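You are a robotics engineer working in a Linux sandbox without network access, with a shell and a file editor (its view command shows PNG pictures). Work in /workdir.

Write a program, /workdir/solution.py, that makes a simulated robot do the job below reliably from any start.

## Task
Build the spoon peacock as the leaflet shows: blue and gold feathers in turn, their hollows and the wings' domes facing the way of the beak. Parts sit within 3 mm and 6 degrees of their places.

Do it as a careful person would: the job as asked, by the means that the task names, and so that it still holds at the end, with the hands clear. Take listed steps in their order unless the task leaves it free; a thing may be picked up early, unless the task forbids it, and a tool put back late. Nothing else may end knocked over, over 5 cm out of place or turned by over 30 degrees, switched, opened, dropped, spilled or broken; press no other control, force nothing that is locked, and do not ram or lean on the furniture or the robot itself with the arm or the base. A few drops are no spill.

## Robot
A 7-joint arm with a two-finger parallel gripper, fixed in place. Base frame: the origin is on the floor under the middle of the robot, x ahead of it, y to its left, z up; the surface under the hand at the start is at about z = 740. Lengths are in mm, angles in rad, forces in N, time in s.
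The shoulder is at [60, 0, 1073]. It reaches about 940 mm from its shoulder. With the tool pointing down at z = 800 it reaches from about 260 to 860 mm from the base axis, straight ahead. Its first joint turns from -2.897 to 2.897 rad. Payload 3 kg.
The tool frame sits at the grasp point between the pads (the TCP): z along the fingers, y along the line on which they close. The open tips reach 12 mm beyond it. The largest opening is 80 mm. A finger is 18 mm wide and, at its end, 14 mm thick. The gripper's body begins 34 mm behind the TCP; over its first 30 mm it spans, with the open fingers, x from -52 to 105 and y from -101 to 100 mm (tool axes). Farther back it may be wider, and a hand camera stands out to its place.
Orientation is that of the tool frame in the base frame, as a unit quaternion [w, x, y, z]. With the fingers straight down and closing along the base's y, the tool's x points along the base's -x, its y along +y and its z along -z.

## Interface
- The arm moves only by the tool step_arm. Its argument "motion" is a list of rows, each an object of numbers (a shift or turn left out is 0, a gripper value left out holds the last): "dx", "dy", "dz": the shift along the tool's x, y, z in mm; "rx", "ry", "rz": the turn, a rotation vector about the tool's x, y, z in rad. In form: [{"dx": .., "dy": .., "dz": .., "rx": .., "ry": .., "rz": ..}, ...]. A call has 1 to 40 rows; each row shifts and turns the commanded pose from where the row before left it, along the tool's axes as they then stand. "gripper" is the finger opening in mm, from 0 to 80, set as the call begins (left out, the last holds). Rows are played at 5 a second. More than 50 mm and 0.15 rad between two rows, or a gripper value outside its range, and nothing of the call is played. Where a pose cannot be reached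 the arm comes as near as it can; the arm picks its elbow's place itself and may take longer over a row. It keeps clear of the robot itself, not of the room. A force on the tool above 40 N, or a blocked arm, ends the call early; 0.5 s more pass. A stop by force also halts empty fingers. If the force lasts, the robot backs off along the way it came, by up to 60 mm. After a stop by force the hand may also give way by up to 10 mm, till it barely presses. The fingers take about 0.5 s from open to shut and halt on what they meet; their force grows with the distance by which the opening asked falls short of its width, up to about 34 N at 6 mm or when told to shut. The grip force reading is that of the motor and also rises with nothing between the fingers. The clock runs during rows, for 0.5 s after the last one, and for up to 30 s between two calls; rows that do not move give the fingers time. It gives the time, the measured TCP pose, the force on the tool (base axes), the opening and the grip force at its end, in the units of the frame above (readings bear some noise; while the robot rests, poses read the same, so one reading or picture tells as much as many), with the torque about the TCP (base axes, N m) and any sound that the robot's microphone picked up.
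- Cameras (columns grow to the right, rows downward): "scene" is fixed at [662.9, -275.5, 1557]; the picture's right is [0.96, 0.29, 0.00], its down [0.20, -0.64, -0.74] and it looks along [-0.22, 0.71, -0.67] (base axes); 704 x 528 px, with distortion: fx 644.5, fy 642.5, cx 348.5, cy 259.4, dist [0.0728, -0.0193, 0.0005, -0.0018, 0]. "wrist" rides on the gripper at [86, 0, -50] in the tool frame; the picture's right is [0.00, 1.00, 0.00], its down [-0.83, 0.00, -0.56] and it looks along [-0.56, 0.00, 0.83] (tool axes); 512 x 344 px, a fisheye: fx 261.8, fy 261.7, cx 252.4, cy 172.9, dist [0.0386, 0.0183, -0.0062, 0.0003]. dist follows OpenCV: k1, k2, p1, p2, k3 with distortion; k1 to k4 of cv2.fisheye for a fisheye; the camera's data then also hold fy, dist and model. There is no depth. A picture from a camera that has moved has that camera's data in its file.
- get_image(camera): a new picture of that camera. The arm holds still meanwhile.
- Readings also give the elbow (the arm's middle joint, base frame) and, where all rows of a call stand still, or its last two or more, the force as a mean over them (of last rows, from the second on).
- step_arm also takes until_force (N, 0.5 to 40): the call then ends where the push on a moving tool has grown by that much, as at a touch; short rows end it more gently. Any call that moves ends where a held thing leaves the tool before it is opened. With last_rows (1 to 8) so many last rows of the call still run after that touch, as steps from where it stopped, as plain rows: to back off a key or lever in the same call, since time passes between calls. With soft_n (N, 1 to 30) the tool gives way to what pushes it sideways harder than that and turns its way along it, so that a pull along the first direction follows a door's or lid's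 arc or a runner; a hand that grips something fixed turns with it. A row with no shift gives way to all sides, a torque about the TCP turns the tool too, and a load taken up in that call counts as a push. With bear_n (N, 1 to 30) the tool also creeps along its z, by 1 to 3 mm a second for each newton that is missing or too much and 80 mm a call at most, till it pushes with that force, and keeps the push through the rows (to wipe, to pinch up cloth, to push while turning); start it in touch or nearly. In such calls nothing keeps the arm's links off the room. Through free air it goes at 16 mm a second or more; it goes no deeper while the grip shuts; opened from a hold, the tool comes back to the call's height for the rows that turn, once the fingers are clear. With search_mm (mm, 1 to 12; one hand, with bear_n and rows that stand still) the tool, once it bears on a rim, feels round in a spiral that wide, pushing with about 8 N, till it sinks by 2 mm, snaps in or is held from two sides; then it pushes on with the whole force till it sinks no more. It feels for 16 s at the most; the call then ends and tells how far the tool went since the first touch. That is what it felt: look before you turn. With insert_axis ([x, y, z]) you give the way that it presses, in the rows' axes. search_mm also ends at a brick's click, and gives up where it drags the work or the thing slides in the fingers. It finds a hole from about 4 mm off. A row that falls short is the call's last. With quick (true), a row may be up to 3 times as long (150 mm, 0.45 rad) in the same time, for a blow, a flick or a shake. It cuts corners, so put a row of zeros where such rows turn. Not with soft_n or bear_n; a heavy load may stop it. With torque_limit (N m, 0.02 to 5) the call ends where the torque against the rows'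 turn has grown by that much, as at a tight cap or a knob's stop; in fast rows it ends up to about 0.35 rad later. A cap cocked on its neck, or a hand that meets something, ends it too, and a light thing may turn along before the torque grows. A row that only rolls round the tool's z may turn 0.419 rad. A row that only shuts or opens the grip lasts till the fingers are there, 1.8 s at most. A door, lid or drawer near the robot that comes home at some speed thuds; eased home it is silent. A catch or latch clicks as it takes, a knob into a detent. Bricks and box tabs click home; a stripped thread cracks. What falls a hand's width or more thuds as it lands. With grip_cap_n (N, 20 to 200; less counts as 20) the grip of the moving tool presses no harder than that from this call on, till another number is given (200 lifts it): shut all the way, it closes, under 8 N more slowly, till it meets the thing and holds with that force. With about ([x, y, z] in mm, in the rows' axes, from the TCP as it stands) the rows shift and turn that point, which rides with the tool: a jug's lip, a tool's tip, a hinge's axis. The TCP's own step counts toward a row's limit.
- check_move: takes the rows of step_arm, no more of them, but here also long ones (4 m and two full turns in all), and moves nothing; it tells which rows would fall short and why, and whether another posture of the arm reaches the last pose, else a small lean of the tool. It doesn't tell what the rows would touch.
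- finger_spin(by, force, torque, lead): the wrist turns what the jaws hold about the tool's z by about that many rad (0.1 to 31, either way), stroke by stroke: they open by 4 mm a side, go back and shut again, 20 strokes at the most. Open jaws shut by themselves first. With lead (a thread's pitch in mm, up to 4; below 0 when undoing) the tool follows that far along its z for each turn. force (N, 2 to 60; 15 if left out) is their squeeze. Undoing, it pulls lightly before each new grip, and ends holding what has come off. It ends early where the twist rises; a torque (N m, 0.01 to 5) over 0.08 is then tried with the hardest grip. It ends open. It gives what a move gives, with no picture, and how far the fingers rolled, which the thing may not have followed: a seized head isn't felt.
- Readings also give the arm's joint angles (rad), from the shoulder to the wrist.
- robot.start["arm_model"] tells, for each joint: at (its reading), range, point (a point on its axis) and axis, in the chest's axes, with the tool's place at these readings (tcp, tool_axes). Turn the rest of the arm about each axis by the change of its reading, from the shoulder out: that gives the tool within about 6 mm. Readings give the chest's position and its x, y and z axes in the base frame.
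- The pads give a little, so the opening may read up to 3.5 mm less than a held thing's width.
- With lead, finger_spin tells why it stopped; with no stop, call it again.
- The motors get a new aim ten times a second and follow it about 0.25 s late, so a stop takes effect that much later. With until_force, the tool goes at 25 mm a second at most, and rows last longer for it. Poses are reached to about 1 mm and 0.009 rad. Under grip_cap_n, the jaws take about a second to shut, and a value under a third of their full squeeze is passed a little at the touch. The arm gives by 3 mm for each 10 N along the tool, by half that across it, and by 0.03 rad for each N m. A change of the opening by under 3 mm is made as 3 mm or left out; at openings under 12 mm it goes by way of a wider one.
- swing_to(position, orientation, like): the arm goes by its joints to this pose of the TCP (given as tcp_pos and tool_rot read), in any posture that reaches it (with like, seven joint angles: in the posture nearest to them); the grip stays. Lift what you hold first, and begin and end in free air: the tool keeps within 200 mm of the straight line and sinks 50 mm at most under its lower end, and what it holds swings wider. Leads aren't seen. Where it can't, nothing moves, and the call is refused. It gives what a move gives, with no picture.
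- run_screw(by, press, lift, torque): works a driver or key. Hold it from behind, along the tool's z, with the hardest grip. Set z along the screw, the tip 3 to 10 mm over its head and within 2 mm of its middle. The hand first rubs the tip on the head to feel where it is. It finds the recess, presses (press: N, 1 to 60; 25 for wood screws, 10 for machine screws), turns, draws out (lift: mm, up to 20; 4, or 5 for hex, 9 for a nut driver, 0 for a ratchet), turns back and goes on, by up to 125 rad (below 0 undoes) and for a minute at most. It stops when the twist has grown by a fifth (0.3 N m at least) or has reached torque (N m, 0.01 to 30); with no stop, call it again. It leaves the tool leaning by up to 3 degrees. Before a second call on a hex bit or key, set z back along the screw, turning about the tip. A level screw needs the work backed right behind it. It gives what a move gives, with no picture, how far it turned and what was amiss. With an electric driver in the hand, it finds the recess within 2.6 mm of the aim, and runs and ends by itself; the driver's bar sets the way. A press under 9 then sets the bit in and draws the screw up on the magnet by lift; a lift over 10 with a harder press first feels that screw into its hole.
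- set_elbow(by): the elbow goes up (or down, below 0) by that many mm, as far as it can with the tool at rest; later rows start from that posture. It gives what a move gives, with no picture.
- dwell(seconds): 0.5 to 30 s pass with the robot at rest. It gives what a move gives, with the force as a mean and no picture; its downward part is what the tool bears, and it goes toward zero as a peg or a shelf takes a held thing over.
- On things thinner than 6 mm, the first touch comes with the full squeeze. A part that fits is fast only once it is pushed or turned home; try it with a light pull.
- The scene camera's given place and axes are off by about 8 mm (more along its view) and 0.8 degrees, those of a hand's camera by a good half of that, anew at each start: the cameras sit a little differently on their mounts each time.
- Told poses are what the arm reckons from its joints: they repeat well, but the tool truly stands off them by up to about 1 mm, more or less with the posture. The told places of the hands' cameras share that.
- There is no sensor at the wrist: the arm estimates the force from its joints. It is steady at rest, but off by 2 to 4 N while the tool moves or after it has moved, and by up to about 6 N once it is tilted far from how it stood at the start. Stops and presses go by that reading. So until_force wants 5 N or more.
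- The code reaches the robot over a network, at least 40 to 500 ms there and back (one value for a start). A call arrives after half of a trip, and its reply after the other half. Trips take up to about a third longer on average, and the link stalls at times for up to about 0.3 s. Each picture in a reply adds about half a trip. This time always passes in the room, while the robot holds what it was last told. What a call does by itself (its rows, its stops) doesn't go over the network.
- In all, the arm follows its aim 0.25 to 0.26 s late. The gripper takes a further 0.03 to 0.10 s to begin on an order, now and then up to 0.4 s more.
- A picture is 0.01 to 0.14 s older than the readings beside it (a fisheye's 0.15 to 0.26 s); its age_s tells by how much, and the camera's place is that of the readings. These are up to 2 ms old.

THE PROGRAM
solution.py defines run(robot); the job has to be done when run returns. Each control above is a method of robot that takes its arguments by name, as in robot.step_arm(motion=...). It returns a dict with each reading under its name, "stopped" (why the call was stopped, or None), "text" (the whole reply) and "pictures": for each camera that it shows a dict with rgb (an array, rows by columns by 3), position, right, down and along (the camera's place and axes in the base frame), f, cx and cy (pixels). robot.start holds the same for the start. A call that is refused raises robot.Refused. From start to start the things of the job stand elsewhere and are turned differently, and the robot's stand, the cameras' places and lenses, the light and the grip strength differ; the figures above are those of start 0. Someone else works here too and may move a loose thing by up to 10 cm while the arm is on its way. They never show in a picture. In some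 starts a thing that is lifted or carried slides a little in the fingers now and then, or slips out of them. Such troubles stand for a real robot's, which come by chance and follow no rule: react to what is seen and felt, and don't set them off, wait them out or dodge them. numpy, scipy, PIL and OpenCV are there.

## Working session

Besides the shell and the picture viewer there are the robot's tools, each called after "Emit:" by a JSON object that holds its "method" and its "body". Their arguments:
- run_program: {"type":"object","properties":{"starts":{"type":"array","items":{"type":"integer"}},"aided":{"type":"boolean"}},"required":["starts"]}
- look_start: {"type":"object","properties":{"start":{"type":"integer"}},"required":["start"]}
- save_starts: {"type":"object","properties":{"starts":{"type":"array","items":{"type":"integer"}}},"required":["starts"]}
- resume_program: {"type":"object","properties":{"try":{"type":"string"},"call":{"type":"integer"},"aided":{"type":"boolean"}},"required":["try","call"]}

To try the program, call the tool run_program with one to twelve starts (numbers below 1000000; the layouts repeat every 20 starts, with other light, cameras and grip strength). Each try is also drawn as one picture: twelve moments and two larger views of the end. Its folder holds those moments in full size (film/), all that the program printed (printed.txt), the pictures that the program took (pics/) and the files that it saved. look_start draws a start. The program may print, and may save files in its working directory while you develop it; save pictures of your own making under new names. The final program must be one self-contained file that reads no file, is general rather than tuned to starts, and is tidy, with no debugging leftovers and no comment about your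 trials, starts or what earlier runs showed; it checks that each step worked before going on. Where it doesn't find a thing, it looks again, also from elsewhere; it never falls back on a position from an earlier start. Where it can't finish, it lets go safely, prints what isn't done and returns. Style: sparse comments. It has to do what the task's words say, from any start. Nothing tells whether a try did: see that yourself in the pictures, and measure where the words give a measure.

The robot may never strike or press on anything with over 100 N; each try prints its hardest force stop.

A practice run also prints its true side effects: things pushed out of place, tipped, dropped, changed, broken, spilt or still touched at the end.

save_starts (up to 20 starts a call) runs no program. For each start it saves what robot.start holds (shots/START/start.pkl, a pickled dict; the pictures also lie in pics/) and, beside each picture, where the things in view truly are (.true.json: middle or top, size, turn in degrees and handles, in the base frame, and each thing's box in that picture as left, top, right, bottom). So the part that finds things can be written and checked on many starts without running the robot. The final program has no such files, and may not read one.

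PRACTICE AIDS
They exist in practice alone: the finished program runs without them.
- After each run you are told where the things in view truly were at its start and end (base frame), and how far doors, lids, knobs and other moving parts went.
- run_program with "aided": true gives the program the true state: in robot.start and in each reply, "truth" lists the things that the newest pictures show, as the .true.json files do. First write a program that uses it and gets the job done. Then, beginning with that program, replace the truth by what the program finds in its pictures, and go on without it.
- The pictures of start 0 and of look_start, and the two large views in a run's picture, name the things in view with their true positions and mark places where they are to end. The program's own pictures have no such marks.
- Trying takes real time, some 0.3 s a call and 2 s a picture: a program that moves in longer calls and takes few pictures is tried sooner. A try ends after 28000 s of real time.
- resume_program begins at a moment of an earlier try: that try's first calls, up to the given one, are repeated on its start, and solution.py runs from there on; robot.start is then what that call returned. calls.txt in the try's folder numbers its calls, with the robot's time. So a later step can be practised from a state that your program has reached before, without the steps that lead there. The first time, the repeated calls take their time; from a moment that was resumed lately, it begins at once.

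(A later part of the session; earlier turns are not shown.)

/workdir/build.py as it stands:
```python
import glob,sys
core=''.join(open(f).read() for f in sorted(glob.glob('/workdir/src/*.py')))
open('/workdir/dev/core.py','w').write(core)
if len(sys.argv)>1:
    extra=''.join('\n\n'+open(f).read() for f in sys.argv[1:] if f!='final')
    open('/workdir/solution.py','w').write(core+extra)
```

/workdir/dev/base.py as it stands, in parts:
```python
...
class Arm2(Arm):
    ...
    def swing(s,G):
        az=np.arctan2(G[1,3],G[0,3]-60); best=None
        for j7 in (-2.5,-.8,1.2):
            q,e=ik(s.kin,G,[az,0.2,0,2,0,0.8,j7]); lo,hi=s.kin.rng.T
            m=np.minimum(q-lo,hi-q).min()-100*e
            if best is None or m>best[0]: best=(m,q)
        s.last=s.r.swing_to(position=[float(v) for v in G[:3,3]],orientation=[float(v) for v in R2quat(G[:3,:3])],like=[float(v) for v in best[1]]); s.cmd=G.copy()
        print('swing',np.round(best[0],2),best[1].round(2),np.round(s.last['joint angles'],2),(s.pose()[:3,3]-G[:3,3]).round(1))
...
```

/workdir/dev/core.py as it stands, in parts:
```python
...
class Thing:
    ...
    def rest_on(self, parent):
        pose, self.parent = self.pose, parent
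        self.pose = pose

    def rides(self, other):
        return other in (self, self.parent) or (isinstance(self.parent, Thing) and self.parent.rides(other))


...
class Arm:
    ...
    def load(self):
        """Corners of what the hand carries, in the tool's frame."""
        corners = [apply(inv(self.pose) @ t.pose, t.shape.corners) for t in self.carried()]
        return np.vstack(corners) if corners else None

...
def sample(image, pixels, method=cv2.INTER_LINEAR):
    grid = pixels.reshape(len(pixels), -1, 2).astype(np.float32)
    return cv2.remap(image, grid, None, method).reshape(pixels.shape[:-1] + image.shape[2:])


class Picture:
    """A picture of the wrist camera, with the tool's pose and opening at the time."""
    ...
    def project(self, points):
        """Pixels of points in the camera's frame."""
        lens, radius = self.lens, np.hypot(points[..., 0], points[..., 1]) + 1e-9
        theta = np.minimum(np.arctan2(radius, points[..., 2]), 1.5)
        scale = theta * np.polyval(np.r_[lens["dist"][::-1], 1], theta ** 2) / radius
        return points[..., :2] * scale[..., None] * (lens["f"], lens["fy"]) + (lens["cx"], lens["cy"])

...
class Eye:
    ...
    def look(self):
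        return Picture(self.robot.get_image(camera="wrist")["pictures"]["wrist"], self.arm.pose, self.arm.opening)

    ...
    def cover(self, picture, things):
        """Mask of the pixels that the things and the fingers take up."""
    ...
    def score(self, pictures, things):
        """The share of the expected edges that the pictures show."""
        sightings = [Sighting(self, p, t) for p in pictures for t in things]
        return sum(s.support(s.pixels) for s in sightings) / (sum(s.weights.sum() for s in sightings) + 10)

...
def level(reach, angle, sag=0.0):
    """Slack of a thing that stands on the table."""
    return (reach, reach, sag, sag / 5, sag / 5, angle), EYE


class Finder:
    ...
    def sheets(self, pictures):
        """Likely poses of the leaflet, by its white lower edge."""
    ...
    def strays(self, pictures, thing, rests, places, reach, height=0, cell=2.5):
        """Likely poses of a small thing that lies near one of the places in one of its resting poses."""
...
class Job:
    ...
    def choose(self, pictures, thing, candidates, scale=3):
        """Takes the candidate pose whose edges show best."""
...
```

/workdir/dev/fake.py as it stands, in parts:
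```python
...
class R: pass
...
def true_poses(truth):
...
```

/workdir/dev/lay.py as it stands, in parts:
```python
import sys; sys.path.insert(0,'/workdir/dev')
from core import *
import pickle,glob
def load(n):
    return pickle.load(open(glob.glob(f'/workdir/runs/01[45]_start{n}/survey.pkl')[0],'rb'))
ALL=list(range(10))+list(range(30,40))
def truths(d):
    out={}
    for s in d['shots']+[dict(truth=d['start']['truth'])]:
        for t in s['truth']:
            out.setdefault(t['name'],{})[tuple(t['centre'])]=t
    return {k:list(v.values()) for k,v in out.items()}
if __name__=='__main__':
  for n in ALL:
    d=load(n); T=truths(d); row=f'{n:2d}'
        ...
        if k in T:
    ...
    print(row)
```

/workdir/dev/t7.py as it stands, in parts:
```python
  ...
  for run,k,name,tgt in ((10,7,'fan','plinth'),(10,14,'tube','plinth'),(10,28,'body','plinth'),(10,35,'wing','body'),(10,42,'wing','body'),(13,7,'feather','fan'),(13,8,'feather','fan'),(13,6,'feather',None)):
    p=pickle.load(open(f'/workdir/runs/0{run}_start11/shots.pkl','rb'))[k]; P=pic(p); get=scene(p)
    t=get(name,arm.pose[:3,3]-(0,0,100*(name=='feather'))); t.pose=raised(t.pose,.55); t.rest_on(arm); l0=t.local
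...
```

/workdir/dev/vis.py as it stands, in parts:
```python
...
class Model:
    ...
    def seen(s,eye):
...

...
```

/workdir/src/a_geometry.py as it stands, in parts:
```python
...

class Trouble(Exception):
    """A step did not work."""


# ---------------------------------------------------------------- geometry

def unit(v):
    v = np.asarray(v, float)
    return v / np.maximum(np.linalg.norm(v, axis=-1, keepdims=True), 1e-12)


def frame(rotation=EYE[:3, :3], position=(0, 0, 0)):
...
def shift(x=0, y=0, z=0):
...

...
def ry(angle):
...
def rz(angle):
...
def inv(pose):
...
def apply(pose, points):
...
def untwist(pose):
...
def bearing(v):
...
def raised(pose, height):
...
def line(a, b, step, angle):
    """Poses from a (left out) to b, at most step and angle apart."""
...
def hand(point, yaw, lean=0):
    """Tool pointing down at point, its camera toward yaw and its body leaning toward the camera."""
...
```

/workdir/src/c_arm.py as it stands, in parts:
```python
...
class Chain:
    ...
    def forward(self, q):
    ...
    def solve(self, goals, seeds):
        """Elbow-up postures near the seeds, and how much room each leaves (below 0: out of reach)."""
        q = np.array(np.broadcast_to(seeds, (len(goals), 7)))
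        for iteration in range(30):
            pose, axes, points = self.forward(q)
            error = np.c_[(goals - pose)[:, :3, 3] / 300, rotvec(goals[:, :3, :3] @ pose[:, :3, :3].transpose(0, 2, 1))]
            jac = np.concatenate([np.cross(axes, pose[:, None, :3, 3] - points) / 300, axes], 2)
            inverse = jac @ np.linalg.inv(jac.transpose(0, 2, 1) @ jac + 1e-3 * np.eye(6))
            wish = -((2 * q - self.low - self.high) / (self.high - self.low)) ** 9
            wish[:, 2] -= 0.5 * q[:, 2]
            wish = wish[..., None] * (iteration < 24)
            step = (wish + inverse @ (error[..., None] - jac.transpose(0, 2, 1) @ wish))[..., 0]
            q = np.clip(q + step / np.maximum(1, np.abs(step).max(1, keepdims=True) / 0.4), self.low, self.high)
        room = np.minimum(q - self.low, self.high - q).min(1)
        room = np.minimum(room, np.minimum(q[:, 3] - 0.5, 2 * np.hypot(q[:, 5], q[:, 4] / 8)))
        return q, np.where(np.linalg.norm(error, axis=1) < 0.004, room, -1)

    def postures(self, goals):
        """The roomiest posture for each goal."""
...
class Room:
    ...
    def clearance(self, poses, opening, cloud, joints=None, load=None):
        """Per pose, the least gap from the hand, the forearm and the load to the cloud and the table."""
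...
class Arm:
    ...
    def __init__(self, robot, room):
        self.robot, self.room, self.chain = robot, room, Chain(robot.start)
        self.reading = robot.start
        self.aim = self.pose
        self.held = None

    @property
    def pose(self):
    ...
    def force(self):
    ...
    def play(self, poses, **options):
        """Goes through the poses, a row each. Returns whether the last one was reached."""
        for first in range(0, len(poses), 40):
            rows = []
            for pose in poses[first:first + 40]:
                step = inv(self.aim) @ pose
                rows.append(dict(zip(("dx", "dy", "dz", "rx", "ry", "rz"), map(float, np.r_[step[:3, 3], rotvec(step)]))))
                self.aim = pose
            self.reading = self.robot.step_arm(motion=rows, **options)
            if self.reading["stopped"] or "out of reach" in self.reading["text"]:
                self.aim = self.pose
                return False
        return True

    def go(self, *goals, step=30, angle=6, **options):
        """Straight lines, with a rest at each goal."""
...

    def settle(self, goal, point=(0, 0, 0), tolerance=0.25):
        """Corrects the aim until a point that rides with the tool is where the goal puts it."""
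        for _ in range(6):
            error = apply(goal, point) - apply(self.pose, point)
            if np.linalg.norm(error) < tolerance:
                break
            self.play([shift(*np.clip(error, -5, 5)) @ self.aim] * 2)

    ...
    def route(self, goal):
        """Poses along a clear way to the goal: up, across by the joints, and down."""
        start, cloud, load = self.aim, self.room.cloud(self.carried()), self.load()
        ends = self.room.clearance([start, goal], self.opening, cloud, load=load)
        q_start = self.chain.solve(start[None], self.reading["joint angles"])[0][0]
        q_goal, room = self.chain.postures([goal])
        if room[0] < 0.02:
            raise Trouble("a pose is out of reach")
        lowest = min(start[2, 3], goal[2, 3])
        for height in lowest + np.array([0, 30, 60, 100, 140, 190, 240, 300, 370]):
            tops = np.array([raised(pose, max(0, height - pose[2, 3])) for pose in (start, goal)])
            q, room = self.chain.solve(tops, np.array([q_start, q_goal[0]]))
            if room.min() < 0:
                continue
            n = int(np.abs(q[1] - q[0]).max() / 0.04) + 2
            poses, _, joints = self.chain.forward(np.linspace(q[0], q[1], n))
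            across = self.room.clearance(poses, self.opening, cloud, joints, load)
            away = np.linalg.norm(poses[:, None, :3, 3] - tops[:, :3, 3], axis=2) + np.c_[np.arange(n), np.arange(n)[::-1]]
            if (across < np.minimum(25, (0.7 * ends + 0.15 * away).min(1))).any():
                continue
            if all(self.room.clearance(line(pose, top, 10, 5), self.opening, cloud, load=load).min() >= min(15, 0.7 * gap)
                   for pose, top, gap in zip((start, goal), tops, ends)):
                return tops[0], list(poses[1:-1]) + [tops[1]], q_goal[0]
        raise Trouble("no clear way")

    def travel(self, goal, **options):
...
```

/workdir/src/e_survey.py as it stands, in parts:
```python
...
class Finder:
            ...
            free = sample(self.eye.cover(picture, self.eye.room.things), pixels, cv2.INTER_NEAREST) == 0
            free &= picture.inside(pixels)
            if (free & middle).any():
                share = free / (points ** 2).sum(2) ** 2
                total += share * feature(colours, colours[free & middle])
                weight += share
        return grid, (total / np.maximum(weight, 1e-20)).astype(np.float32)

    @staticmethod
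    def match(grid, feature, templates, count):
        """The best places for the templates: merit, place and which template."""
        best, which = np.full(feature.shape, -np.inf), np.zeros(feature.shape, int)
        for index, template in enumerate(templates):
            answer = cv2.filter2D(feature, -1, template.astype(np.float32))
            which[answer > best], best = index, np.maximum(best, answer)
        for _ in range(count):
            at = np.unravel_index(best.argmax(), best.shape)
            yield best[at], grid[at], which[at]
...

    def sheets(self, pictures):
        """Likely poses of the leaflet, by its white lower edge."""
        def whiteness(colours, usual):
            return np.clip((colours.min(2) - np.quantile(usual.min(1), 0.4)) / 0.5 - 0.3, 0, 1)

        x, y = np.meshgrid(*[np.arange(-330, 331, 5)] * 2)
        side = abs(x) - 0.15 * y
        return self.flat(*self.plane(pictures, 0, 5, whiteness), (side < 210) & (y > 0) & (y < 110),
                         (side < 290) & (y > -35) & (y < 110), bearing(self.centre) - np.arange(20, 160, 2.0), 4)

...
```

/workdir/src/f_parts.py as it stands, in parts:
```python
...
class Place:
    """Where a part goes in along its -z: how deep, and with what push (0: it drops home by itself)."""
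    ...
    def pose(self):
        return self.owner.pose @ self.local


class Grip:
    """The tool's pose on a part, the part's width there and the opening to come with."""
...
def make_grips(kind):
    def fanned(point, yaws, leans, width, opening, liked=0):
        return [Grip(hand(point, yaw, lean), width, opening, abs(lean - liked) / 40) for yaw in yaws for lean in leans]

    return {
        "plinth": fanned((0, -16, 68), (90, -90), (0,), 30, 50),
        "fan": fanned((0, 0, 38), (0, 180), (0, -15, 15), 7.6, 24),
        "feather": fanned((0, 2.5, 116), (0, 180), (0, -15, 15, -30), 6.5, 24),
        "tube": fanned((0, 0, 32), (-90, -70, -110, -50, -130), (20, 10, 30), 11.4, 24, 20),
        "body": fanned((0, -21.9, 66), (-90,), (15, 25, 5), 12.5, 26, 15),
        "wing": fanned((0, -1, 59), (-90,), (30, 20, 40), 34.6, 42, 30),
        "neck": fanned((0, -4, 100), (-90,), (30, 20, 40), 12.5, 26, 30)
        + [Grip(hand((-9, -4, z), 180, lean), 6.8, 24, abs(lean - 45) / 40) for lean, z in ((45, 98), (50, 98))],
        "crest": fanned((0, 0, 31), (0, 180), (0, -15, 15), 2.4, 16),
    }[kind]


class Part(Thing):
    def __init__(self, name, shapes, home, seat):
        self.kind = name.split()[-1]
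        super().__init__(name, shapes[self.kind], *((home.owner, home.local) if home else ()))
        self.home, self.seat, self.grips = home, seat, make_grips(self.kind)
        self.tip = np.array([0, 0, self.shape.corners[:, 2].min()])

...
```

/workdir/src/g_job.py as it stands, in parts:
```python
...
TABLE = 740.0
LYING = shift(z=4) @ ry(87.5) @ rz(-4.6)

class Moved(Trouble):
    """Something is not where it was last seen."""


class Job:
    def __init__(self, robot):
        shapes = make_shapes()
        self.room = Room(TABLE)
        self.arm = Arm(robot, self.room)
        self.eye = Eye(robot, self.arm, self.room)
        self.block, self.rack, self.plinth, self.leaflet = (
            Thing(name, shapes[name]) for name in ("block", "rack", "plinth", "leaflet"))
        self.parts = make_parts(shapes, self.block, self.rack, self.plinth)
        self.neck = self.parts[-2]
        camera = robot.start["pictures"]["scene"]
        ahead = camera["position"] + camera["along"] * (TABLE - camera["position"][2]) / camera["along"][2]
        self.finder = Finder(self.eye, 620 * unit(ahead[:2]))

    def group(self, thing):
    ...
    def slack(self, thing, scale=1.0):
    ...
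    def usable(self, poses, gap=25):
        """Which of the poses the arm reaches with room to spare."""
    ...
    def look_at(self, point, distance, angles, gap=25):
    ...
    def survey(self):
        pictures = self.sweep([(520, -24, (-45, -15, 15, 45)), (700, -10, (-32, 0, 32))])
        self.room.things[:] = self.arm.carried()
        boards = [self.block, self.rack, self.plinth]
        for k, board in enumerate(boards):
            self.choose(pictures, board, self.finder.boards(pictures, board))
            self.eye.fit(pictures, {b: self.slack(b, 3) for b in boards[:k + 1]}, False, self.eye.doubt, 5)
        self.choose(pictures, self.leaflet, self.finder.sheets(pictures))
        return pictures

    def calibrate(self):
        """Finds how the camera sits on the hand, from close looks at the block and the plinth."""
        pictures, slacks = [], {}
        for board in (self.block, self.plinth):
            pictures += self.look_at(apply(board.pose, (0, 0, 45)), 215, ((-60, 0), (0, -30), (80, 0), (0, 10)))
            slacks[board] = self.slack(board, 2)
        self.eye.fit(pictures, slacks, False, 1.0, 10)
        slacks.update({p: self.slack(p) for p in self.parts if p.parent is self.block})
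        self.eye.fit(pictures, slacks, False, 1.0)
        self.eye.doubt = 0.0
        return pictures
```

```bash
cd /workdir && python - <<'E'
s=open('/workdir/src/f_parts.py').read()
s=s.replace('''        + [Grip(hand((-9, -4, z), 180, lean), 6.8, 24, abs(lean - 45) / 40) for lean, z in ((45, 98), (50, 98))],
''','''        + fanned((0, -4, 100), (-90, 90), (0,), 12.5, 26, 30)
        + [Grip(hand((-9.5, -4, 100), 180, lean), 6.8, 20, abs(lean - 42) / 40) for lean in (42, 50, 58)]
        + [Grip(ry(-90) @ hand((z, y, 13.3 - 4 - 0.044 * z), yaw), width, 18, cost) for yaw in (0, 180)
           for y, z, width, cost in ((-4, 95, 6.8, 0), (4.2, 57, 2, 0.2), (0, 11, 2.4, 0.4))],
''')
s=s.replace('''        self.home, self.seat, self.grips = home, seat, make_grips(self.kind)
''','''        self.place, self.seat, self.grips = home, seat, make_grips(self.kind)
''')
open('/workdir/src/f_parts.py','w').write(s)
s=open('/workdir/src/c_arm.py').read()
s=s.replace('''class Trouble''','''class Trouble''')
s=s.replace('''        self.held = None

''','''        self.held = None

''')
s=s.replace('''            if self.reading["stopped"] or "out of reach" in self.reading["text"]:
                self.aim = self.pose
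                return False
''','''            short = self.reading["stopped"] or "out of reach" in self.reading["text"]
            if short:
                self.aim = self.pose
            if self.held is not None and self.opening < max(0.7, self.width - 4):
                raise Slipped(f"the {self.held.name} slipped out")
            if short:
                return False
''')
s=s.replace("        self.held = None\n","        self.held, self.width = None, 0.0\n",1)
s=s.replace('''    def settle(self''','''    def seize(self, thing, width):
        if abs(self.grip(0) - width + 0.5) > (1.5 if width < 10 else 3.5):
            raise Trouble(f"the fingers did not close on the {thing.name}")
        self.held, self.width = thing, self.opening
        thing.rest_on(self)

    def release(self, opening, parent):
        self.held.rest_on(parent)
        self.held = None
        self.grip(opening)

    def settle(self''')
open('/workdir/src/c_arm.py','w').write(s)
s=open('/workdir/src/a_geometry.py').read()
s=s.replace('''    """A step did not work."""
''','''    """A step did not work."""


class Moved(Trouble):
    """Something is not where it was last seen."""


class Slipped(Trouble):
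    """What was held has left the fingers."""
''')
open('/workdir/src/a_geometry.py','w').write(s)
s=open('/workdir/src/g_job.py').read()
s=s.replace('''class Moved(Trouble):
    """Something is not where it was last seen."""


''','')
s=s.replace('''        self.neck = self.parts[-2]
''','''        self.neck = self.parts[-2]
        slots = [(self.block, 80, -70)] + [(p.place.owner, *p.local[:2, 3].round()) for p in self.parts
                                          if p.kind in ("feather", "wing", "crest")]
        self.slots = [Place(owner, shift(x, y, 4) @ rz(angle), 16) for owner, x, y in slots for angle in (0, 180)]
''')
open('/workdir/src/g_job.py','w').write(s)
E
cat > src/h_job.py <<'E'

    def refit(self, pictures, things, scale=1.0, least=0.33):
        """Fits things that should be where they were last seen."""
        scores = self.eye.fit(pictures, {t: self.slack(t, scale) for t in things})
        if scores[0] < least:
            raise Moved(f"the {things[0].name} is not where it was")

    def find_neck(self, pictures):
        neck, things = self.neck, self.room.things
        specks = self.finder.specks(pictures)
        for _, neck.pose in self.finder.strays(pictures, neck, [LYING], specks, 110):
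            if np.linalg.norm(np.subtract(specks, apply(neck.pose, (0, -20, 80))), axis=1).min() > 25:
                continue
            close = self.look_at(apply(neck.pose, (0, 0, 60)), 170, ((0, -30), (45, -10)))
            if self.eye.fit(close, {neck: self.slack(neck, 3)})[0] > 0.4:
                things.append(neck)
                return
        raise Trouble("the neck was not found")

    # ------------------------------------------------------------ planning

    def rate(self, thing, pose, lift, grips):
        """How well each grip suits the thing at this pose, from which it leaves by lift; 0 if not at all."""
        goals = np.array([[pose @ g.pose, pose @ g.pose @ shift(z=-45), shift(*lift) @ pose @ g.pose] for g in grips])
        cloud = self.room.cloud(self.group(thing))
        cloud = cloud[np.linalg.norm(cloud - pose[:3, 3], axis=1) < 480]
        merits = np.zeros(len(grips))
        gaps = [self.room.clearance(poses, g.opening, cloud).min() for poses, g in zip(goals, grips)]
        clear = np.flatnonzero(np.array(gaps) > 0.3)
        if len(clear):
            q, room = self.arm.chain.postures(goals[clear].reshape(-1, 4, 4))
            joints = self.arm.chain.forward(q)[2]
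            for k, spare, points in zip(clear, room.reshape(-1, 3).min(1), joints[::3]):
                if spare > 0.08 and self.room.clearance(goals[k, :1], grips[k].opening, cloud, points[None])[0] > 0.3:
                    merits[k] = min(spare / 0.5, 1) * (0.5 + min(gaps[k] / 16, 0.5)) / (1 + 0.5 * grips[k].cost)
        return merits

    def rate_at(self, part, place=None):
        pose = part.pose if place is None else place.pose
        place = place or part.place
        lift = pose[:3, 2] * (place.depth + 10) if place and place.depth else (0, 0, 25)
        return self.rate(part, pose, lift, part.grips)

    def free_spots(self, skip, reach):
        """Points between the boards and the leaflet, the roomiest first."""
        ground = [t for t in (self.block, self.rack, self.plinth, self.leaflet)]
        corners = np.vstack([apply(t.pose, t.shape.corners) for t in ground[:3]]
                            + [apply(self.leaflet.pose, [(-210, 0, 0), (210, 0, 0)])])
        planes = ConvexHull(corners[:, :2]).equations
        spots = np.mgrid[-400:401:20, -500:501:20].reshape(2, -1).T + self.plinth.pose[:2, 3]
        gaps = cKDTree(self.room.cloud(skip)[:, :2]).query(spots)[0]
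        keep = ((spots @ planes[:, :2].T + planes[:, 2]).max(1) < -30) & (gaps > reach)
        return spots[keep], gaps[keep]

    def plan(self, part):
        """The grip and the next place for a part: its seat, else a slot or a spot from which it gets there."""
        here, there = self.rate_at(part), self.rate_at(part, part.seat)
        if (here * there).any():
            return part.grips[(here * there).argmax()], part.seat
        taken = [p.pose[:3, 3] for p in self.parts if p is not part]
        slots = [s for s in self.slots if np.linalg.norm(taken - s.pose[:3, 3], axis=1).min() > 15]
        stages = [(slot, self.rate_at(part, slot)) for slot in slots]
        stages = [(slot, merits * (merits * there).max()) for slot, merits in stages]
        if not any((here * merits).any() for _, merits in stages):
            onward = np.max([merits for _, merits in stages], axis=0)
            spots, gaps = self.free_spots([part], 60)
            middle = apply(part.pose, part.shape.corners.mean(0))
            stages = []
            for spot in spots[np.argsort(-gaps + np.abs(np.linalg.norm(spots, axis=1) - 560) / 5)[:12:3]]:
                for angle in range(0, 360, 40):
                    pose = shift(*spot) @ rz(angle) @ shift(*-middle[:2]) @ part.pose
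                    merits = self.rate(part, pose, (0, 0, 25), part.grips)
                    stages.append((Place(None, pose, 0), merits * (merits * onward).max()))
        place, merits = max(stages, key=lambda stage: (here * stage[1]).max(), default=(None, 0 * here))
        if not (here * merits).any():
            raise Trouble(f"no grip suits the {part.name}")
        return part.grips[(here * merits).argmax()], place

    def buildable(self, least):
        """Whether each part has a good grip for its holder and its seat, with the plinth where it is."""
        states = [(p, p.parent, p.local) for p in self.parts]
        try:
            for part in self.parts:
                merits = self.rate_at(part, part.seat)
                if merits.max() < least or (part.place and (merits * self.rate_at(part)).max() < least ** 2):
                    return False
                part.parent, part.local = part.seat.owner, part.seat.local
            return True
        finally:
            for part, part.parent, part.local in states:
                pass

    def plinth_way(self, goal):
        """A grip and poses that take the plinth to the goal, just above the table."""
        plinth, start = self.plinth, self.plinth.pose
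        cloud = self.room.cloud([plinth])
        cloud = cloud[(cloud[:, 2] < TABLE + 45) & (np.linalg.norm(cloud - start[:3, 3], axis=1) < 450)]
        ends = shift(*(goal - start)[:3, 3]) @ start, shift(*(start - goal)[:3, 3]) @ goal
        for via in (goal,) + ends:
            way = [start] + line(start, via, 8, 4) + line(via, goal, 8, 4)
            gaps = [np.linalg.norm(np.maximum(np.abs(apply(inv(pose), cloud)[:, :2]) - (70, 55), 0), axis=1).min()
                    for pose in way]
            if min(gaps) < min(6, gaps[0] - 0.3) or gaps[-1] < 10:
                continue
            for grip in make_grips("plinth"):
                poses = np.array(way[::3] + [goal]) @ grip.pose
                if (self.arm.chain.postures(poses)[1].min() > 0.15
                        and self.room.clearance(poses, grip.opening, self.room.cloud([plinth])).min() > 5):
                    return grip, way

    # ------------------------------------------------------------ handling

    def take(self, thing, grip):
        """Looks from above, looks again from close, and closes the fingers on the thing."""
        arm = self.arm
        chain = [thing]
        while chain[0].parent is not None:
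            chain.insert(0, chain[0].parent)
        top = max(apply(t.pose, t.shape.corners)[:, 2].max() for t in self.group(chain[0]))
        near = thing.pose @ grip.pose @ shift(z=-30)
        if abs(arm.opening - grip.opening) > 2.5:
            arm.grip(grip.opening)
        arm.travel(raised(near, max(15, top + 35 - near[2, 3])))
        pictures = [self.eye.look()]
        self.refit(pictures, chain)
        for back in (30, 8):
            if not arm.go(thing.pose @ grip.pose @ shift(z=-back), step=15, until_force=10):
                raise Moved(f"the hand met something over the {thing.name}")
            if back > 10:
                pictures.append(self.eye.look())
                self.refit(pictures, chain)
        goal = thing.pose @ grip.pose
        arm.settle(goal @ shift(z=-8), tolerance=0.5)
        arm.go(arm.aim @ shift(z=8), step=4, until_force=8)
        arm.settle(goal, tolerance=0.4)
        arm.seize(thing, grip.width)

    def set_plinth(self):
        """Turns the plinth toward the robot, and shifts it if the hand needs the room."""
        plinth, arm, start = self.plinth, self.arm, self.plinth.pose
        spots = np.vstack([start[:2, 3], self.free_spots([plinth], 66)[0]])
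        options = [(0.0, start)] if abs((bearing(start[:, 1]) - bearing(start[:, 3]) + 180) % 360 - 180) < 35 else []
        for spot, angle in itertools.product(spots, (-8, 8, -24)):
            cost = np.linalg.norm(spot - start[:2, 3]) + abs(angle) + 0.5 * abs(np.linalg.norm(spot) - 600)
            options.append((cost, shift(*spot, start[2, 3]) @ rz(bearing(spot) - 90 + angle)))
        options = [goal for _, goal in sorted(options, key=lambda option: option[0])[:150]]
        for least, goal in itertools.product((0.35, 0.15), options):
            way = goal is start or self.plinth_way(goal)
            plinth.pose = goal
            good = way and self.buildable(least)
            plinth.pose = start
            if good:
                break
        else:
            raise Trouble("no room for the peacock")
        if goal is not start:
            grip, way = way
            self.take(plinth, grip)
            poses = [raised(pose, 7) @ grip.pose for pose in way]
            arm.go(poses[0], step=3)
            arm.play(poses[::2] + poses[-1:] * 2)
            arm.go(raised(arm.aim, -7), step=2)
            arm.release(grip.opening, None)
            plinth.pose = goal
            arm.go(raised(arm.aim, 50))

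    def study(self, thing):
        """Measures a standing thing and what it stands on, from two sides."""
        chain = [thing]
        while chain[0].parent is not None:
            chain.insert(0, chain[0].parent)
        middle = apply(thing.pose, (thing.shape.corners.min(0) + thing.shape.corners.max(0)) / 2)
        pictures = self.look_at(middle, 185, ((-40, 0), (40, 10)))
        self.refit(pictures, chain, 1.5)
        return pictures

    def inspect(self, part):
        """Measures how the part sits in the fingers, with the white leaflet behind it."""
        arm, sheet = self.arm, self.leaflet.pose
        tip = apply(part.local, part.tip)
        options = []
        for x, height, lean, distance in itertools.product((-130, -60, 0, 60, 130), (70, 120), (0, 15, 30), (60, 110, 170)):
            tool = sheet @ hand((0, 0, 0), -90, lean)
            sight = tool[:3, :3] @ unit(tip - self.eye.mount[:3, 3])
            spot = apply(sheet, (x, height / np.tan(np.radians(60)), height))
            tool = shift(*(spot - distance * sight - apply(tool, tip))) @ tool
            options.append((distance + abs(x) / 3 + np.linalg.norm(tool[:3, 3] - self.plinth.pose[:3, 3]) / 4, tool))
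        poses = [tool for _, tool in sorted(options, key=lambda option: option[0])]
        pose = next(itertools.compress(poses, self.usable(poses, 22)), None)
        if pose is None:
            raise Trouble("no place before the leaflet is in reach")
        arm.travel(pose)
        pictures = [self.eye.look()]
        arm.go(shift(*(sheet[:3, :3] @ (9, -4, 14))) @ arm.aim)
        pictures.append(self.eye.look())
        self.eye.fit(pictures, {part: self.slack(part, 1.5)})
        return pictures

    def insert(self, part, place):
        """Brings the part over its place by eye, and pushes it in by feel."""
        arm, axis = self.arm, place.pose[:3, 2]
        chain = [place.owner]
        while chain[0].parent is not None:
            chain.insert(0, chain[0].parent)

        def over(height):
            return place.pose @ shift(z=place.depth + height) @ inv(part.local)

        def height():
            return apply(inv(place.pose) @ part.pose, (0, 0, 0))[2]

        arm.travel(over(28))
        pictures = [self.eye.look()]
        self.refit(pictures, chain)
        arm.go(over(9), step=10, until_force=8)
        pictures.append(self.eye.look())
        self.eye.fit(pictures, {**{t: self.slack(t, 0.6) for t in chain}, part: self.slack(part, 0.3)}, False)
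        arm.go(over(2.5), step=4)
        arm.settle(over(2.5), apply(part.local, part.tip))
        stop = 35 if part.kind == "tube" else -6
        arm.go(shift(*axis * (stop - height())) @ arm.aim, step=2.5, until_force=6)
        if height() > place.depth - 2.5:
            arm.go(shift(*axis * 12) @ arm.aim, step=6)
            return False
        self.push(part, place, height)
        return True

    def push(self, part, place, height):
        if place.push:
            self.arm.go(shift(*place.pose[:3, 2] * -40) @ self.arm.aim, step=1.5, until_force=place.push - 6)

    def move(self, part):
        arm = self.arm
        grip, place = self.plan(part)
        self.take(part, grip)
        lift = part.pose[:3, 2] * (part.place.depth + 10) if part.place else (0, 0, 25)
        arm.go(shift(*lift) @ arm.aim, step=6)
        part.place = None
        if place.owner is None:
            goal = place.pose @ inv(part.local)
            arm.travel(raised(goal, 25))
            arm.go(raised(goal, 0.5), step=5, until_force=6)
        else:
            for _ in range(4):
                self.inspect(part)
                if self.insert(part, place):
                    break
            else:
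                raise Trouble(f"the {part.name} does not go in")
            part.place = place
        arm.release(grip.opening, place.owner)
        part.local = place.local
        arm.go(arm.aim @ shift(z=-45), step=15)
        self.study(part)

    def build(self):
        pictures = self.survey()
        self.calibrate()
        self.find_neck(pictures)
        self.set_plinth()
        self.study(self.plinth)
        while self.neck.place is None:
            self.move(self.neck)
        for part in self.parts:
            while part.place is not part.seat:
                self.move(part)
E
python - <<'E'
s=open('/workdir/src/f_parts.py').read()
s=s.replace("        return self.owner.pose @ self.local\n","        return self.local if self.owner is None else self.owner.pose @ self.local\n")
open('/workdir/src/f_parts.py','w').write(s)
E
cat > dev/dbg.py <<'E'
import pickle, time, traceback, zlib
np.set_printoptions(precision=1,suppress=True,linewidth=220)
def rig(robot):
    j=Job(robot); a=j.arm; log=open('log.txt','w'); out=open('shots.pkl','wb'); st=dict(n=0,calls=0,truth=[],t0=time.time())
    pickle.dump(robot.start,out)
    def say(*x): print(f"{a.reading['time']:6.1f} c{st['calls']}",*x,file=log,flush=True)
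    j.say=say; j.st=st
    for name in ('step_arm','get_image','set_elbow','dwell','swing_to'):
        def mk(f,name):
            def g(**k):
                r=f(**k); st['calls']+=1
                if r.get('truth'): st['truth']=r['truth']
                if name=='step_arm':
                    odd=[l for l in r['text'].split('\n') if 'sound' in l or 'heard' in l or 'out of reach' in l]
                    if r['stopped'] or odd: say('   !',r['stopped'],str(odd)[:200],'F',r['force'],'open',r['opening'])
                return r
            return g
        setattr(robot,name,mk(getattr(robot,name),name))
    look=j.eye.look
    def look2():
        p=look(); p.n=st['n']; st['n']+=1
        pickle.dump(dict(data=p.lens,tool=p.tool,opening=p.opening,truth=st['truth'],mount=j.eye.mount,read={k:v for k,v in a.reading.items() if k!='pictures'},calls=st['calls'],
            things=[(t.name,t.pose,t.rides(a)) for t in j.room.things]),out); out.flush(); return p
    j.eye.look=look2
    fit=j.eye.fit
    def fit2(pictures,slacks,*x,**k):
        b={t:t.local for t in slacks}; r=fit(pictures,slacks,*x,**k)
        if len(pictures)<5: say('   fit',[p.n for p in pictures],*[f'{t.name} {s:.2f} {untwist(inv(b[t])@t.local)}' for t,s in zip(slacks,r)])
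        return r
    j.eye.fit=fit2
    def truth(t):
        c=apply(t.pose,(t.shape.corners.min(0)+t.shape.corners.max(0))/2); T=[x for x in st['truth'] if t.name in x['name']]
        if not T: return ''
        x=min(T,key=lambda x:np.linalg.norm(c-x['centre'])); return f"truth {apply(inv(j.plinth.pose),x['centre'])} off {t.pose[:3,:3].T@(x['centre']-c)} tilt {x['tilt']} vs {np.degrees(np.arccos(t.pose[2,2].clip(-1,1))):.1f}"
    j.truth=truth
    def wrap(o,name,after=None):
        f=getattr(o,name)
        def g(*x,**k):
            say(name,*[getattr(v,'name','') for v in x]); r=f(*x,**k)
            if after: after(r,*x)
            return r
        setattr(o,name,g)
    def state(p): return dict(parts=[(q.name,getattr(q.parent,'name',None),q.local) for q in j.parts])
    wrap(j,'survey'); wrap(j,'calibrate'); wrap(j,'find_neck',lambda r,*x:say('  ',truth(j.neck)))
    wrap(j,'set_plinth',lambda r:say('  ',untwist(j.plinth.pose)))
    wrap(j,'plan',lambda r,p:say('   grip',p.grips.index(r[0]),'to',getattr(r[1].owner,'name',None),untwist(r[1].local)))
    wrap(j,'take',lambda r,t,g:say('   open',a.opening,'err',untwist(inv(g.pose)@inv(t.local)),'q',np.array(a.reading['joint angles']),'F',a.force))
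    wrap(j,'inspect',lambda r,p:say('  ',truth(p)))
    wrap(j,'insert',lambda r,p,pl:say('  ',r,untwist(inv(pl.pose)@p.pose),'q',np.array(a.reading['joint angles']),'F',a.force))
    wrap(j,'study',lambda r,t:say('  ',untwist(inv(t.place.local)@t.local) if getattr(t,'place',None) else '',truth(t)))
    return j
def guarded(j,f):
    try: f()
    except Exception as e:
        j.say(traceback.format_exc()); print(traceback.format_exc()[-350:])
    print('real',round(time.time()-j.st['t0']),'pictures',j.st['n'])
E
cat > dev/run1.py <<'E'
def run(robot):
    j=rig(robot); a=j.arm
    def push(part,place,height):
        ax=place.pose[:3,2]; tr=[f'{height():.1f}']
        if part.kind=='tube': return
        for k in range(40 if part.kind=='fan' else 14):
            a.go(shift(*(ax*-1.5))@a.aim,step=1.5); f=a.force@ax; tr.append(f'{height():.1f}:{f:.0f}')
            if f>(30 if part.kind=='fan' else 16): break
        j.say('   push',*tr); a.go(a.pose)
    j.push=push
    guarded(j,j.build)
E
python build.py dev/dbg.py dev/run1.py
```

```text
(no output)
```

Emit:
{"method": "run_program", "body": {"starts": [32], "aided": true}}

```text
start 32: the program ran to its end; ended at 62 s after 33 calls; force stops 0; side effects: none; picture: runs/018_start32/film.png
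truly, at the start (base frame, mm): peacock plinth middle [415.0, -124.0, 780.0], turned -59.0 degrees; tail fan middle [528.0, -427.0, 803.0], turned -80.0 degrees; blue feather middle [596.0, 206.0, 812.0], turned -96.0 degrees; gold feather middle [514.0, 189.0, 812.0], turned -96.0 degrees; blue feather middle [591.0, 156.0, 812.0], turned -96.0 degrees; gold feather middle [509.0, 140.0, 812.0], turned -96.0 degrees; blue feather middle [586.0, 106.0, 812.0], turned -96.0 degrees; gold feather middle [504.0, 90.0, 812.0], turned -96.0 degrees; blue feather middle [580.0, 56.0, 812.0], turned -96.0 degrees; leg tube middle [459.0, -413.0, 777.0], turned -80.0 degrees; leg tube middle [468.0, -463.0, 777.0], turned -80.0 degrees; peacock body middle [489.0, -322.0, 795.0], turned -80.0 degrees; wing middle [364.0, -334.0, 785.0], turned -80.0 degrees; wing middle [373.0, -388.0, 785.0], turned -80.0 degrees; peacock neck middle [547.0, -187.0, 747.0], turned 44.0 degrees; crest middle [387.0, -437.0, 769.0], turned -80.0 degrees
truly, at the end (base frame, mm): peacock plinth middle [415.0, -124.0, 780.0], turned -59.0 degrees; tail fan middle [528.0, -427.0, 803.0], turned -80.0 degrees; blue feather middle [596.0, 206.0, 812.0], turned -96.0 degrees; gold feather middle [514.0, 189.0, 812.0], turned -96.0 degrees; blue feather middle [591.0, 156.0, 812.0], turned -96.0 degrees; gold feather middle [509.0, 140.0, 812.0], turned -96.0 degrees; blue feather middle [586.0, 106.0, 812.0], turned -96.0 degrees; gold feather middle [504.0, 90.0, 812.0], turned -96.0 degrees; blue feather middle [580.0, 56.0, 812.0], turned -96.0 degrees; leg tube middle [459.0, -413.0, 777.0], turned -80.0 degrees; leg tube middle [468.0, -463.0, 777.0], turned -80.0 degrees; peacock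 body middle [489.0, -322.0, 795.0], turned -80.0 degrees; wing middle [364.0, -334.0, 785.0], turned -80.0 degrees; wing middle [373.0, -388.0, 785.0], turned -80.0 degrees; peacock neck middle [547.0, -187.0, 747.0], turned 44.0 degrees; crest middle [387.0, -437.0, 769.0], turned -80.0 degrees
n build
    self.set_plinth()
    ~~~~~~~~~~~~~~~^^
  File "solution.py", line 1265, in g
    say(name,*[getattr(v,'name','') for v in x]); r=f(*x,**k)
                                                    ~^^^^^^^^
  File "solution.py", line 1113, in set_plinth
    raise Trouble("no room for the peacock")
<run_path>.Trouble: no room for the peacock

real 131 pictures 16
```

```bash
cd /workdir && cut -c1-230 $(ls -d runs/*_start32 | tail -1)/log.txt | head -90
```

```text
   0.0 c0 survey
  24.0 c15 calibrate
  52.2 c29 find_neck 
  61.5 c33    fit [14, 15] neck 0.51 [ 0.8 -0.9 -1.2 -0.6 -0.  -1.3]
  61.5 c33    truth [121.5  81.3   7.5] off [-0.4  0.4 -0.1] tilt 88 vs 87.5
  61.5 c33 set_plinth
  61.5 c33 Traceback (most recent call last):
  File "solution.py", line 1279, in guarded
    try: f()
         ~^^
  File "solution.py", line 1218, in build
    self.set_plinth()
    ~~~~~~~~~~~~~~~^^
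  File "solution.py", line 1265, in g
    say(name,*[getattr(v,'name','') for v in x]); r=f(*x,**k)
                                                    ~^^^^^^^^
  File "solution.py", line 1113, in set_plinth
    raise Trouble("no room for the peacock")
<run_path>.Trouble: no room for the peacock
```

```bash
cd /workdir
cat > dev/worlds.py <<'E'
from fake import *
W={}
for n in ALL:
    d=load(n); r=R(); r.start=d['start']; j=Job(r); eye=j.eye
    P=[Picture(s['data'],s['tool'],s['opening']) for s in d['shots']]
    tp={}
    for s in d['shots']+[d['start']]: tp={**true_poses(s['truth']),**tp}
    for t in (j.block,j.rack,j.plinth): t.pose=tp[t.name]; j.room.things+=j.group(t)
    eye.fit(P,{t:level(1,.5,.2) for t in (j.block,j.rack,j.plinth)},False,1.,8)
    c=j.finder.sheets(P); c=[(m,p@shift(x)) for m,p in c for x in (0,-60,60,-120,120)]
    j.choose(P,j.leaflet,c); tp['leaflet']=j.leaflet.pose
    ctr=tp['neck'][:3,3]; N=rz(bearing(tp['neck'][:,0])+70)@LYING; N=shift(*(ctr-apply(N,(0,-11.7,51)))[:2],740)@N
    j.neck.pose=N; j.room.things.append(j.neck); s=eye.fit(P,{j.neck:j.slack(j.neck,4)}); tp['neck']=j.neck.pose
    W[n%20]=tp; print(n,round(eye.score(P,[j.leaflet]),2),np.round(s,2),untwist(inv(N)@j.neck.pose).round(),untwist(tp['leaflet'])[[0,1,5]].round())
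pickle.dump(W,open('worlds.pkl','wb'))
E
cd dev; python worlds.py
```

```text
0 0.84 [0.29] [-1.  3. -3.  1.  1.  0.] [468. 577. -44.]
1 0.35 [0.44] [ 1. -1.  0. -1. -1. -0.] [819. -47. -98.]
2 0.27 [0.43] [-1. -4. -2. -7.  1. -2.] [1229.   42.  -50.]
3 0.84 [0.37] [-1. -1. -1. -0.  1.  1.] [715. 442. -50.]
4 0.45 [0.41] [ 1.  2.  1.  0. -1. -0.] [604. 741. -38.]
5 0.84 [0.44] [-1. -2.  0. -2.  1.  1.] [ 727. -163.  -84.]
6 0.85 [0.34] [ 1. -6.  1. -3. -0.  1.] [640. 503. -45.]
7 0.27 [0.42] [ 0. -1. -0. -0. -0.  1.] [1084.  531.   14.]
8 0.29 [0.41] [ 1.  0.  3.  0. -1. -2.] [921. 531. -31.]
9 0.3 [0.45] [-1.  3.  2.  1. -0. -1.] [1276. -127. -153.]
30 0.88 [0.37] [-1. -2.  1. -1.  1.  1.] [444. 584. -42.]
31 0.9 [0.41] [-0.  0.  1. -1. -0.  1.] [621. 473. -54.]
32 0.31 [0.37] [ 1.  4.  2.  2. -0. -0.] [ 877. -494.  -28.]
33 0.85 [0.41] [-0.  4.  1.  5.  0.  1.] [678. 425. -42.]
34 0.83 [0.36] [ 0.  4. -1.  2. -0.  1.] [601. 686. -40.]
35 0.85 [0.41] [ 2. -5.  1. -3. -2. -1.] [571. 500. -57.]
36 0.91 [0.23] [-1. 16.  6.  6.  1. -0.] [727. 617. -47.]
37 0.85 [0.4] [-2. 14.  3.  3.  1.  0.] [823. 430. -48.]
38 0.81 [0.44] [ 1.  2.  2. -1. -1.  0.] [714. 120. -90.]
39 0.42 [0.46] [-1. -3. -1. -2.  1.  1.] [706. 561. -44.]
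```

```bash
cd /workdir && python - <<'E'
s=open('/workdir/src/e_survey.py').read()
old=s[s.index("    def sheets("):s.index("    @staticmethod\n    def odd(")]
new='''    def sheet(self, pictures):
        """The likeliest pose of the leaflet: white on its face, and not white beside it."""
        x, y = np.reshape(np.meshgrid((-245, -195, -100, 0, 100, 195, 245), (-25, 12, 70, 150, 280)), (2, -1))
        probes = np.c_[x, np.where(y > 0, y / 2, y), np.maximum(y, 0) * 0.866]
        signs = np.where((abs(x) < 210) & (y > 0), 1, -1)
        maps = []
        for picture in pictures:
            light = cv2.morphologyEx(cv2.blur(picture.rgb.min(2), (3, 3)), cv2.MORPH_CLOSE, np.ones((9, 9)))
            white = np.clip(4 * np.log((light + 1) / (1.6 * np.quantile(light, 0.4) + 1)), -1, 1).astype(np.float32)
            maps.append(cv2.GaussianBlur(white * (self.eye.cover(picture, self.eye.room.things) == 0), (0, 0), 2))
        random, elite = np.random.default_rng(0), np.array([[*1.3 * self.centre, bearing(self.centre) - 90]])
        for count, spread in ((12000, 200), (3000, 50), (1500, 20), (1000, 8), (1000, 3)):
            tries = elite[random.integers(len(elite), size=count)] + random.normal(size=(count, 3)) * (spread, spread, spread / 8)
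            turns = Rotation.from_euler("z", tries[:, 2:], degrees=True).as_matrix()
            points = probes @ turns.transpose(0, 2, 1) + (tries * (1, 1, 0) + (0, 0, self.eye.room.table))[:, None]
            merit = sum(sample(white, p.project(apply(inv(p.tool @ self.eye.mount), points))) @ signs
                        for p, white in zip(pictures, maps))
            elite = tries[np.argsort(-merit)[:count // 100]]
        return [(1, shift(x, y, self.eye.room.table) @ rz(yaw)) for x, y, yaw in elite[:3]]

'''
open('/workdir/src/e_survey.py','w').write(s.replace(old,new))
E
sed -i 's/self.finder.sheets(pictures))/self.finder.sheet(pictures), 2)/' src/g_job.py
sed -i 's/c=j.finder.sheets(P).*/c=j.finder.sheet(P)/; s/j.choose(P,j.leaflet,c)/j.choose(P,j.leaflet,c,2)/; s/untwist(inv(N)@j.neck.pose).round(),/untwist(inv(c[0][1])@j.leaflet.pose).round(),/' dev/worlds.py
python build.py; cd dev; python worlds.py
```

```text
0 0.84 [0.29] [-8. -6.  4.  1.  0.  2.] [469. 577. -44.]
1 0.87 [0.44] [11. -3.  1.  0.  0.  1.] [699. -71. -91.]
2 0.88 [0.43] [-10.  -7.   4.   0.  -0.   2.] [743.   1. -90.]
3 0.82 [0.37] [11. -5.  2.  0. -0. -3.] [717. 443. -50.]
4 0.85 [0.41] [11. -1.  3.  1. -0. -2.] [511. 650. -38.]
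5 0.85 [0.44] [ 7. -8.  4.  1.  0. -0.] [ 727. -163.  -84.]
6 0.86 [0.34] [ -8. -15.   4.   0.   0.  -1.] [641. 503. -45.]
7 0.85 [0.42] [11. -1.  2.  0. -0. -2.] [658. 618. -47.]
8 0.85 [0.41] [ 8. -7.  4. -0. -0. -2.] [636. 605. -45.]
9 0.84 [0.45] [-13.  -4.   2.  -0.   0.   1.] [ 727. -214.  -86.]
30 0.89 [0.37] [  6. -10.   3.   0.  -0.  -0.] [445. 584. -42.]
31 0.89 [0.41] [20.  0.  3.  0. -0. -2.] [622. 473. -54.]
32 0.81 [0.37] [-2. -8.  3.  0. -0. -2.] [ 682. -295.  -73.]
33 0.85 [0.4] [-5. -9.  4. -0.  0.  2.] [679. 425. -42.]
34 0.83 [0.36] [10. -8.  2.  0. -0.  1.] [602. 687. -40.]
35 0.86 [0.41] [14.  0.  1.  0. -0.  1.] [562. 511. -57.]
36 0.89 [0.23] [ 1.  0. -0.  0.  0.  0.] [711. 636. -47.]
37 0.84 [0.4] [ 5. -9.  3. -0.  0. -1.] [823. 431. -48.]
38 0.82 [0.44] [-12. -10.   5.  -0.  -0.  -3.] [714. 120. -90.]
39 0.9 [0.46] [25. -3.  2.  1. -0.  1.] [583. 509. -44.]
```

```bash
cd /workdir && python - <<'E'
s=open('/workdir/src/h_job.py').read()
old=s[s.index("    def set_plinth("):s.index("    def study(")]
new='''    def plinth_plan(self):
        """A grip and a way to where the plinth faces the robot with room for the hand; None if it is there."""
        plinth, start = self.plinth, self.plinth.pose
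        spots = np.vstack([start[:2, 3], self.free_spots([plinth], 66)[0]])
        options = [(0.0, start)] if unit(start[:2, 1]) @ unit(start[:2, 3]) > 0.8 else []
        for spot, angle in itertools.product(spots, (-8, 8, -24)):
            cost = np.linalg.norm(spot - start[:2, 3]) + abs(angle) + 0.5 * abs(np.linalg.norm(spot) - 600)
            options.append((cost, shift(*spot, start[2, 3]) @ rz(bearing(spot) - 90 + angle)))
        options = [goal for _, goal in sorted(options, key=lambda option: option[0])[:150]]
        for least, goal in itertools.product((0.3, 0.12), options):
            way = None if goal is start else self.plinth_way(goal)
            plinth.pose = goal
            good = (way or goal is start) and self.buildable(least)
            plinth.pose = start
            if good:
                return way
        raise Trouble("no room for the peacock")

    def set_plinth(self):
        arm, plan = self.arm, self.plinth_plan()
        if plan:
            grip, way = plan
            self.take(self.plinth, grip)
            poses = [raised(pose, 7) @ grip.pose for pose in way]
            arm.go(poses[0], step=3)
            arm.play(poses[::2] + poses[-1:] * 2)
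            arm.go(raised(arm.aim, -7), step=2)
            arm.release(grip.opening, None)
            self.plinth.pose = way[-1]
            arm.go(raised(arm.aim, 50))

'''
open('/workdir/src/h_job.py','w').write(s.replace(old,new))
E
cat > dev/t9.py <<'E'
from fake import *
W=pickle.load(open('worlds.pkl','rb')); start=load(0)['start']
def world(n):
    r=R(); r.start=start; j=Job(r)
    for t in (j.block,j.rack,j.plinth,j.leaflet,j.neck):
        t.pose=W[n][t.name].copy(); j.room.things+=j.group(t)
    return j
if __name__=='__main__':
  j=world(12); j.plinth.pose=shift(560,-100,740)@rz(-100); j.neck.pose=shift(-100,0,0)@j.neck.pose
  for p in j.parts:
    print(p.name,j.rate_at(p),j.rate_at(p,p.seat)); p.parent,p.local=p.seat.owner,p.seat.local
E
python build.py; cd dev; python t9.py
```

```text
fan [1.   0.84 0.84 1.   0.84 0.84] [0.94 0.54 0.84 0.94 0.84 0.25]
gold feather [1.   0.63 0.63 0.   0.3  0.63 0.   0.  ] [1.   0.84 0.84 0.73 1.   0.84 0.41 0.73]
gold feather [1.   0.63 0.   0.   0.18 0.59 0.   0.  ] [1.   0.84 0.84 0.73 0.   0.   0.   0.36]
gold feather [1.   0.63 0.63 0.   0.47 0.63 0.   0.  ] [1.   0.84 0.84 0.73 1.   0.84 0.84 0.73]
blue feather [1.   0.84 0.   0.   0.46 0.84 0.16 0.  ] [1.   0.84 0.84 0.57 0.26 0.63 0.   0.57]
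blue feather [1.   0.84 0.84 0.73 0.56 0.84 0.   0.  ] [1.   0.84 0.84 0.57 1.   0.84 0.84 0.57]
blue feather [1.   0.84 0.84 0.73 0.38 0.78 0.18 0.73] [1.   0.84 0.84 0.   0.38 0.22 0.26 0.  ]
blue feather [0.62 0.84 0.   0.73 0.43 0.   0.17 0.  ] [1.   0.84 0.84 0.57 1.   0.84 0.84 0.73]
tube [1.   0.78 0.83 1.   0.89 0.68 0.   0.   0.   0.   0.61 0.   0.   0.   0.  ] [0. 0. 0. 0. 0. 0. 0. 0. 0. 0. 0. 0. 0. 0. 0.]
tube [1.   0.89 0.89 1.   0.89 0.65 1.   0.89 0.   1.   0.89 0.89 0.   0.   0.  ] [0. 0. 0. 0. 0. 0. 0. 0. 0. 0. 0. 0. 0. 0. 0.]
body [1.   0.   0.89] [0.39 0.34 0.85]
wing [0.53 0.   0.51] [1.   0.81 0.87]
wing [0.91 0.79 0.82] [1.   0.82 0.82]
neck [0.  0.  0.  0.  0.  0.  0.  0.3 0.  0.  0.  0.  0.  0. ] [0.   0.55 0.27 0.73 0.7  0.   0.   0.   0.   0.   0.   0.   0.   0.  ]
crest [0.66 0.16 0.47 0.66 0.47 0.13] [0.88 0.68 0.68 0.88 0.68 0.29]
```

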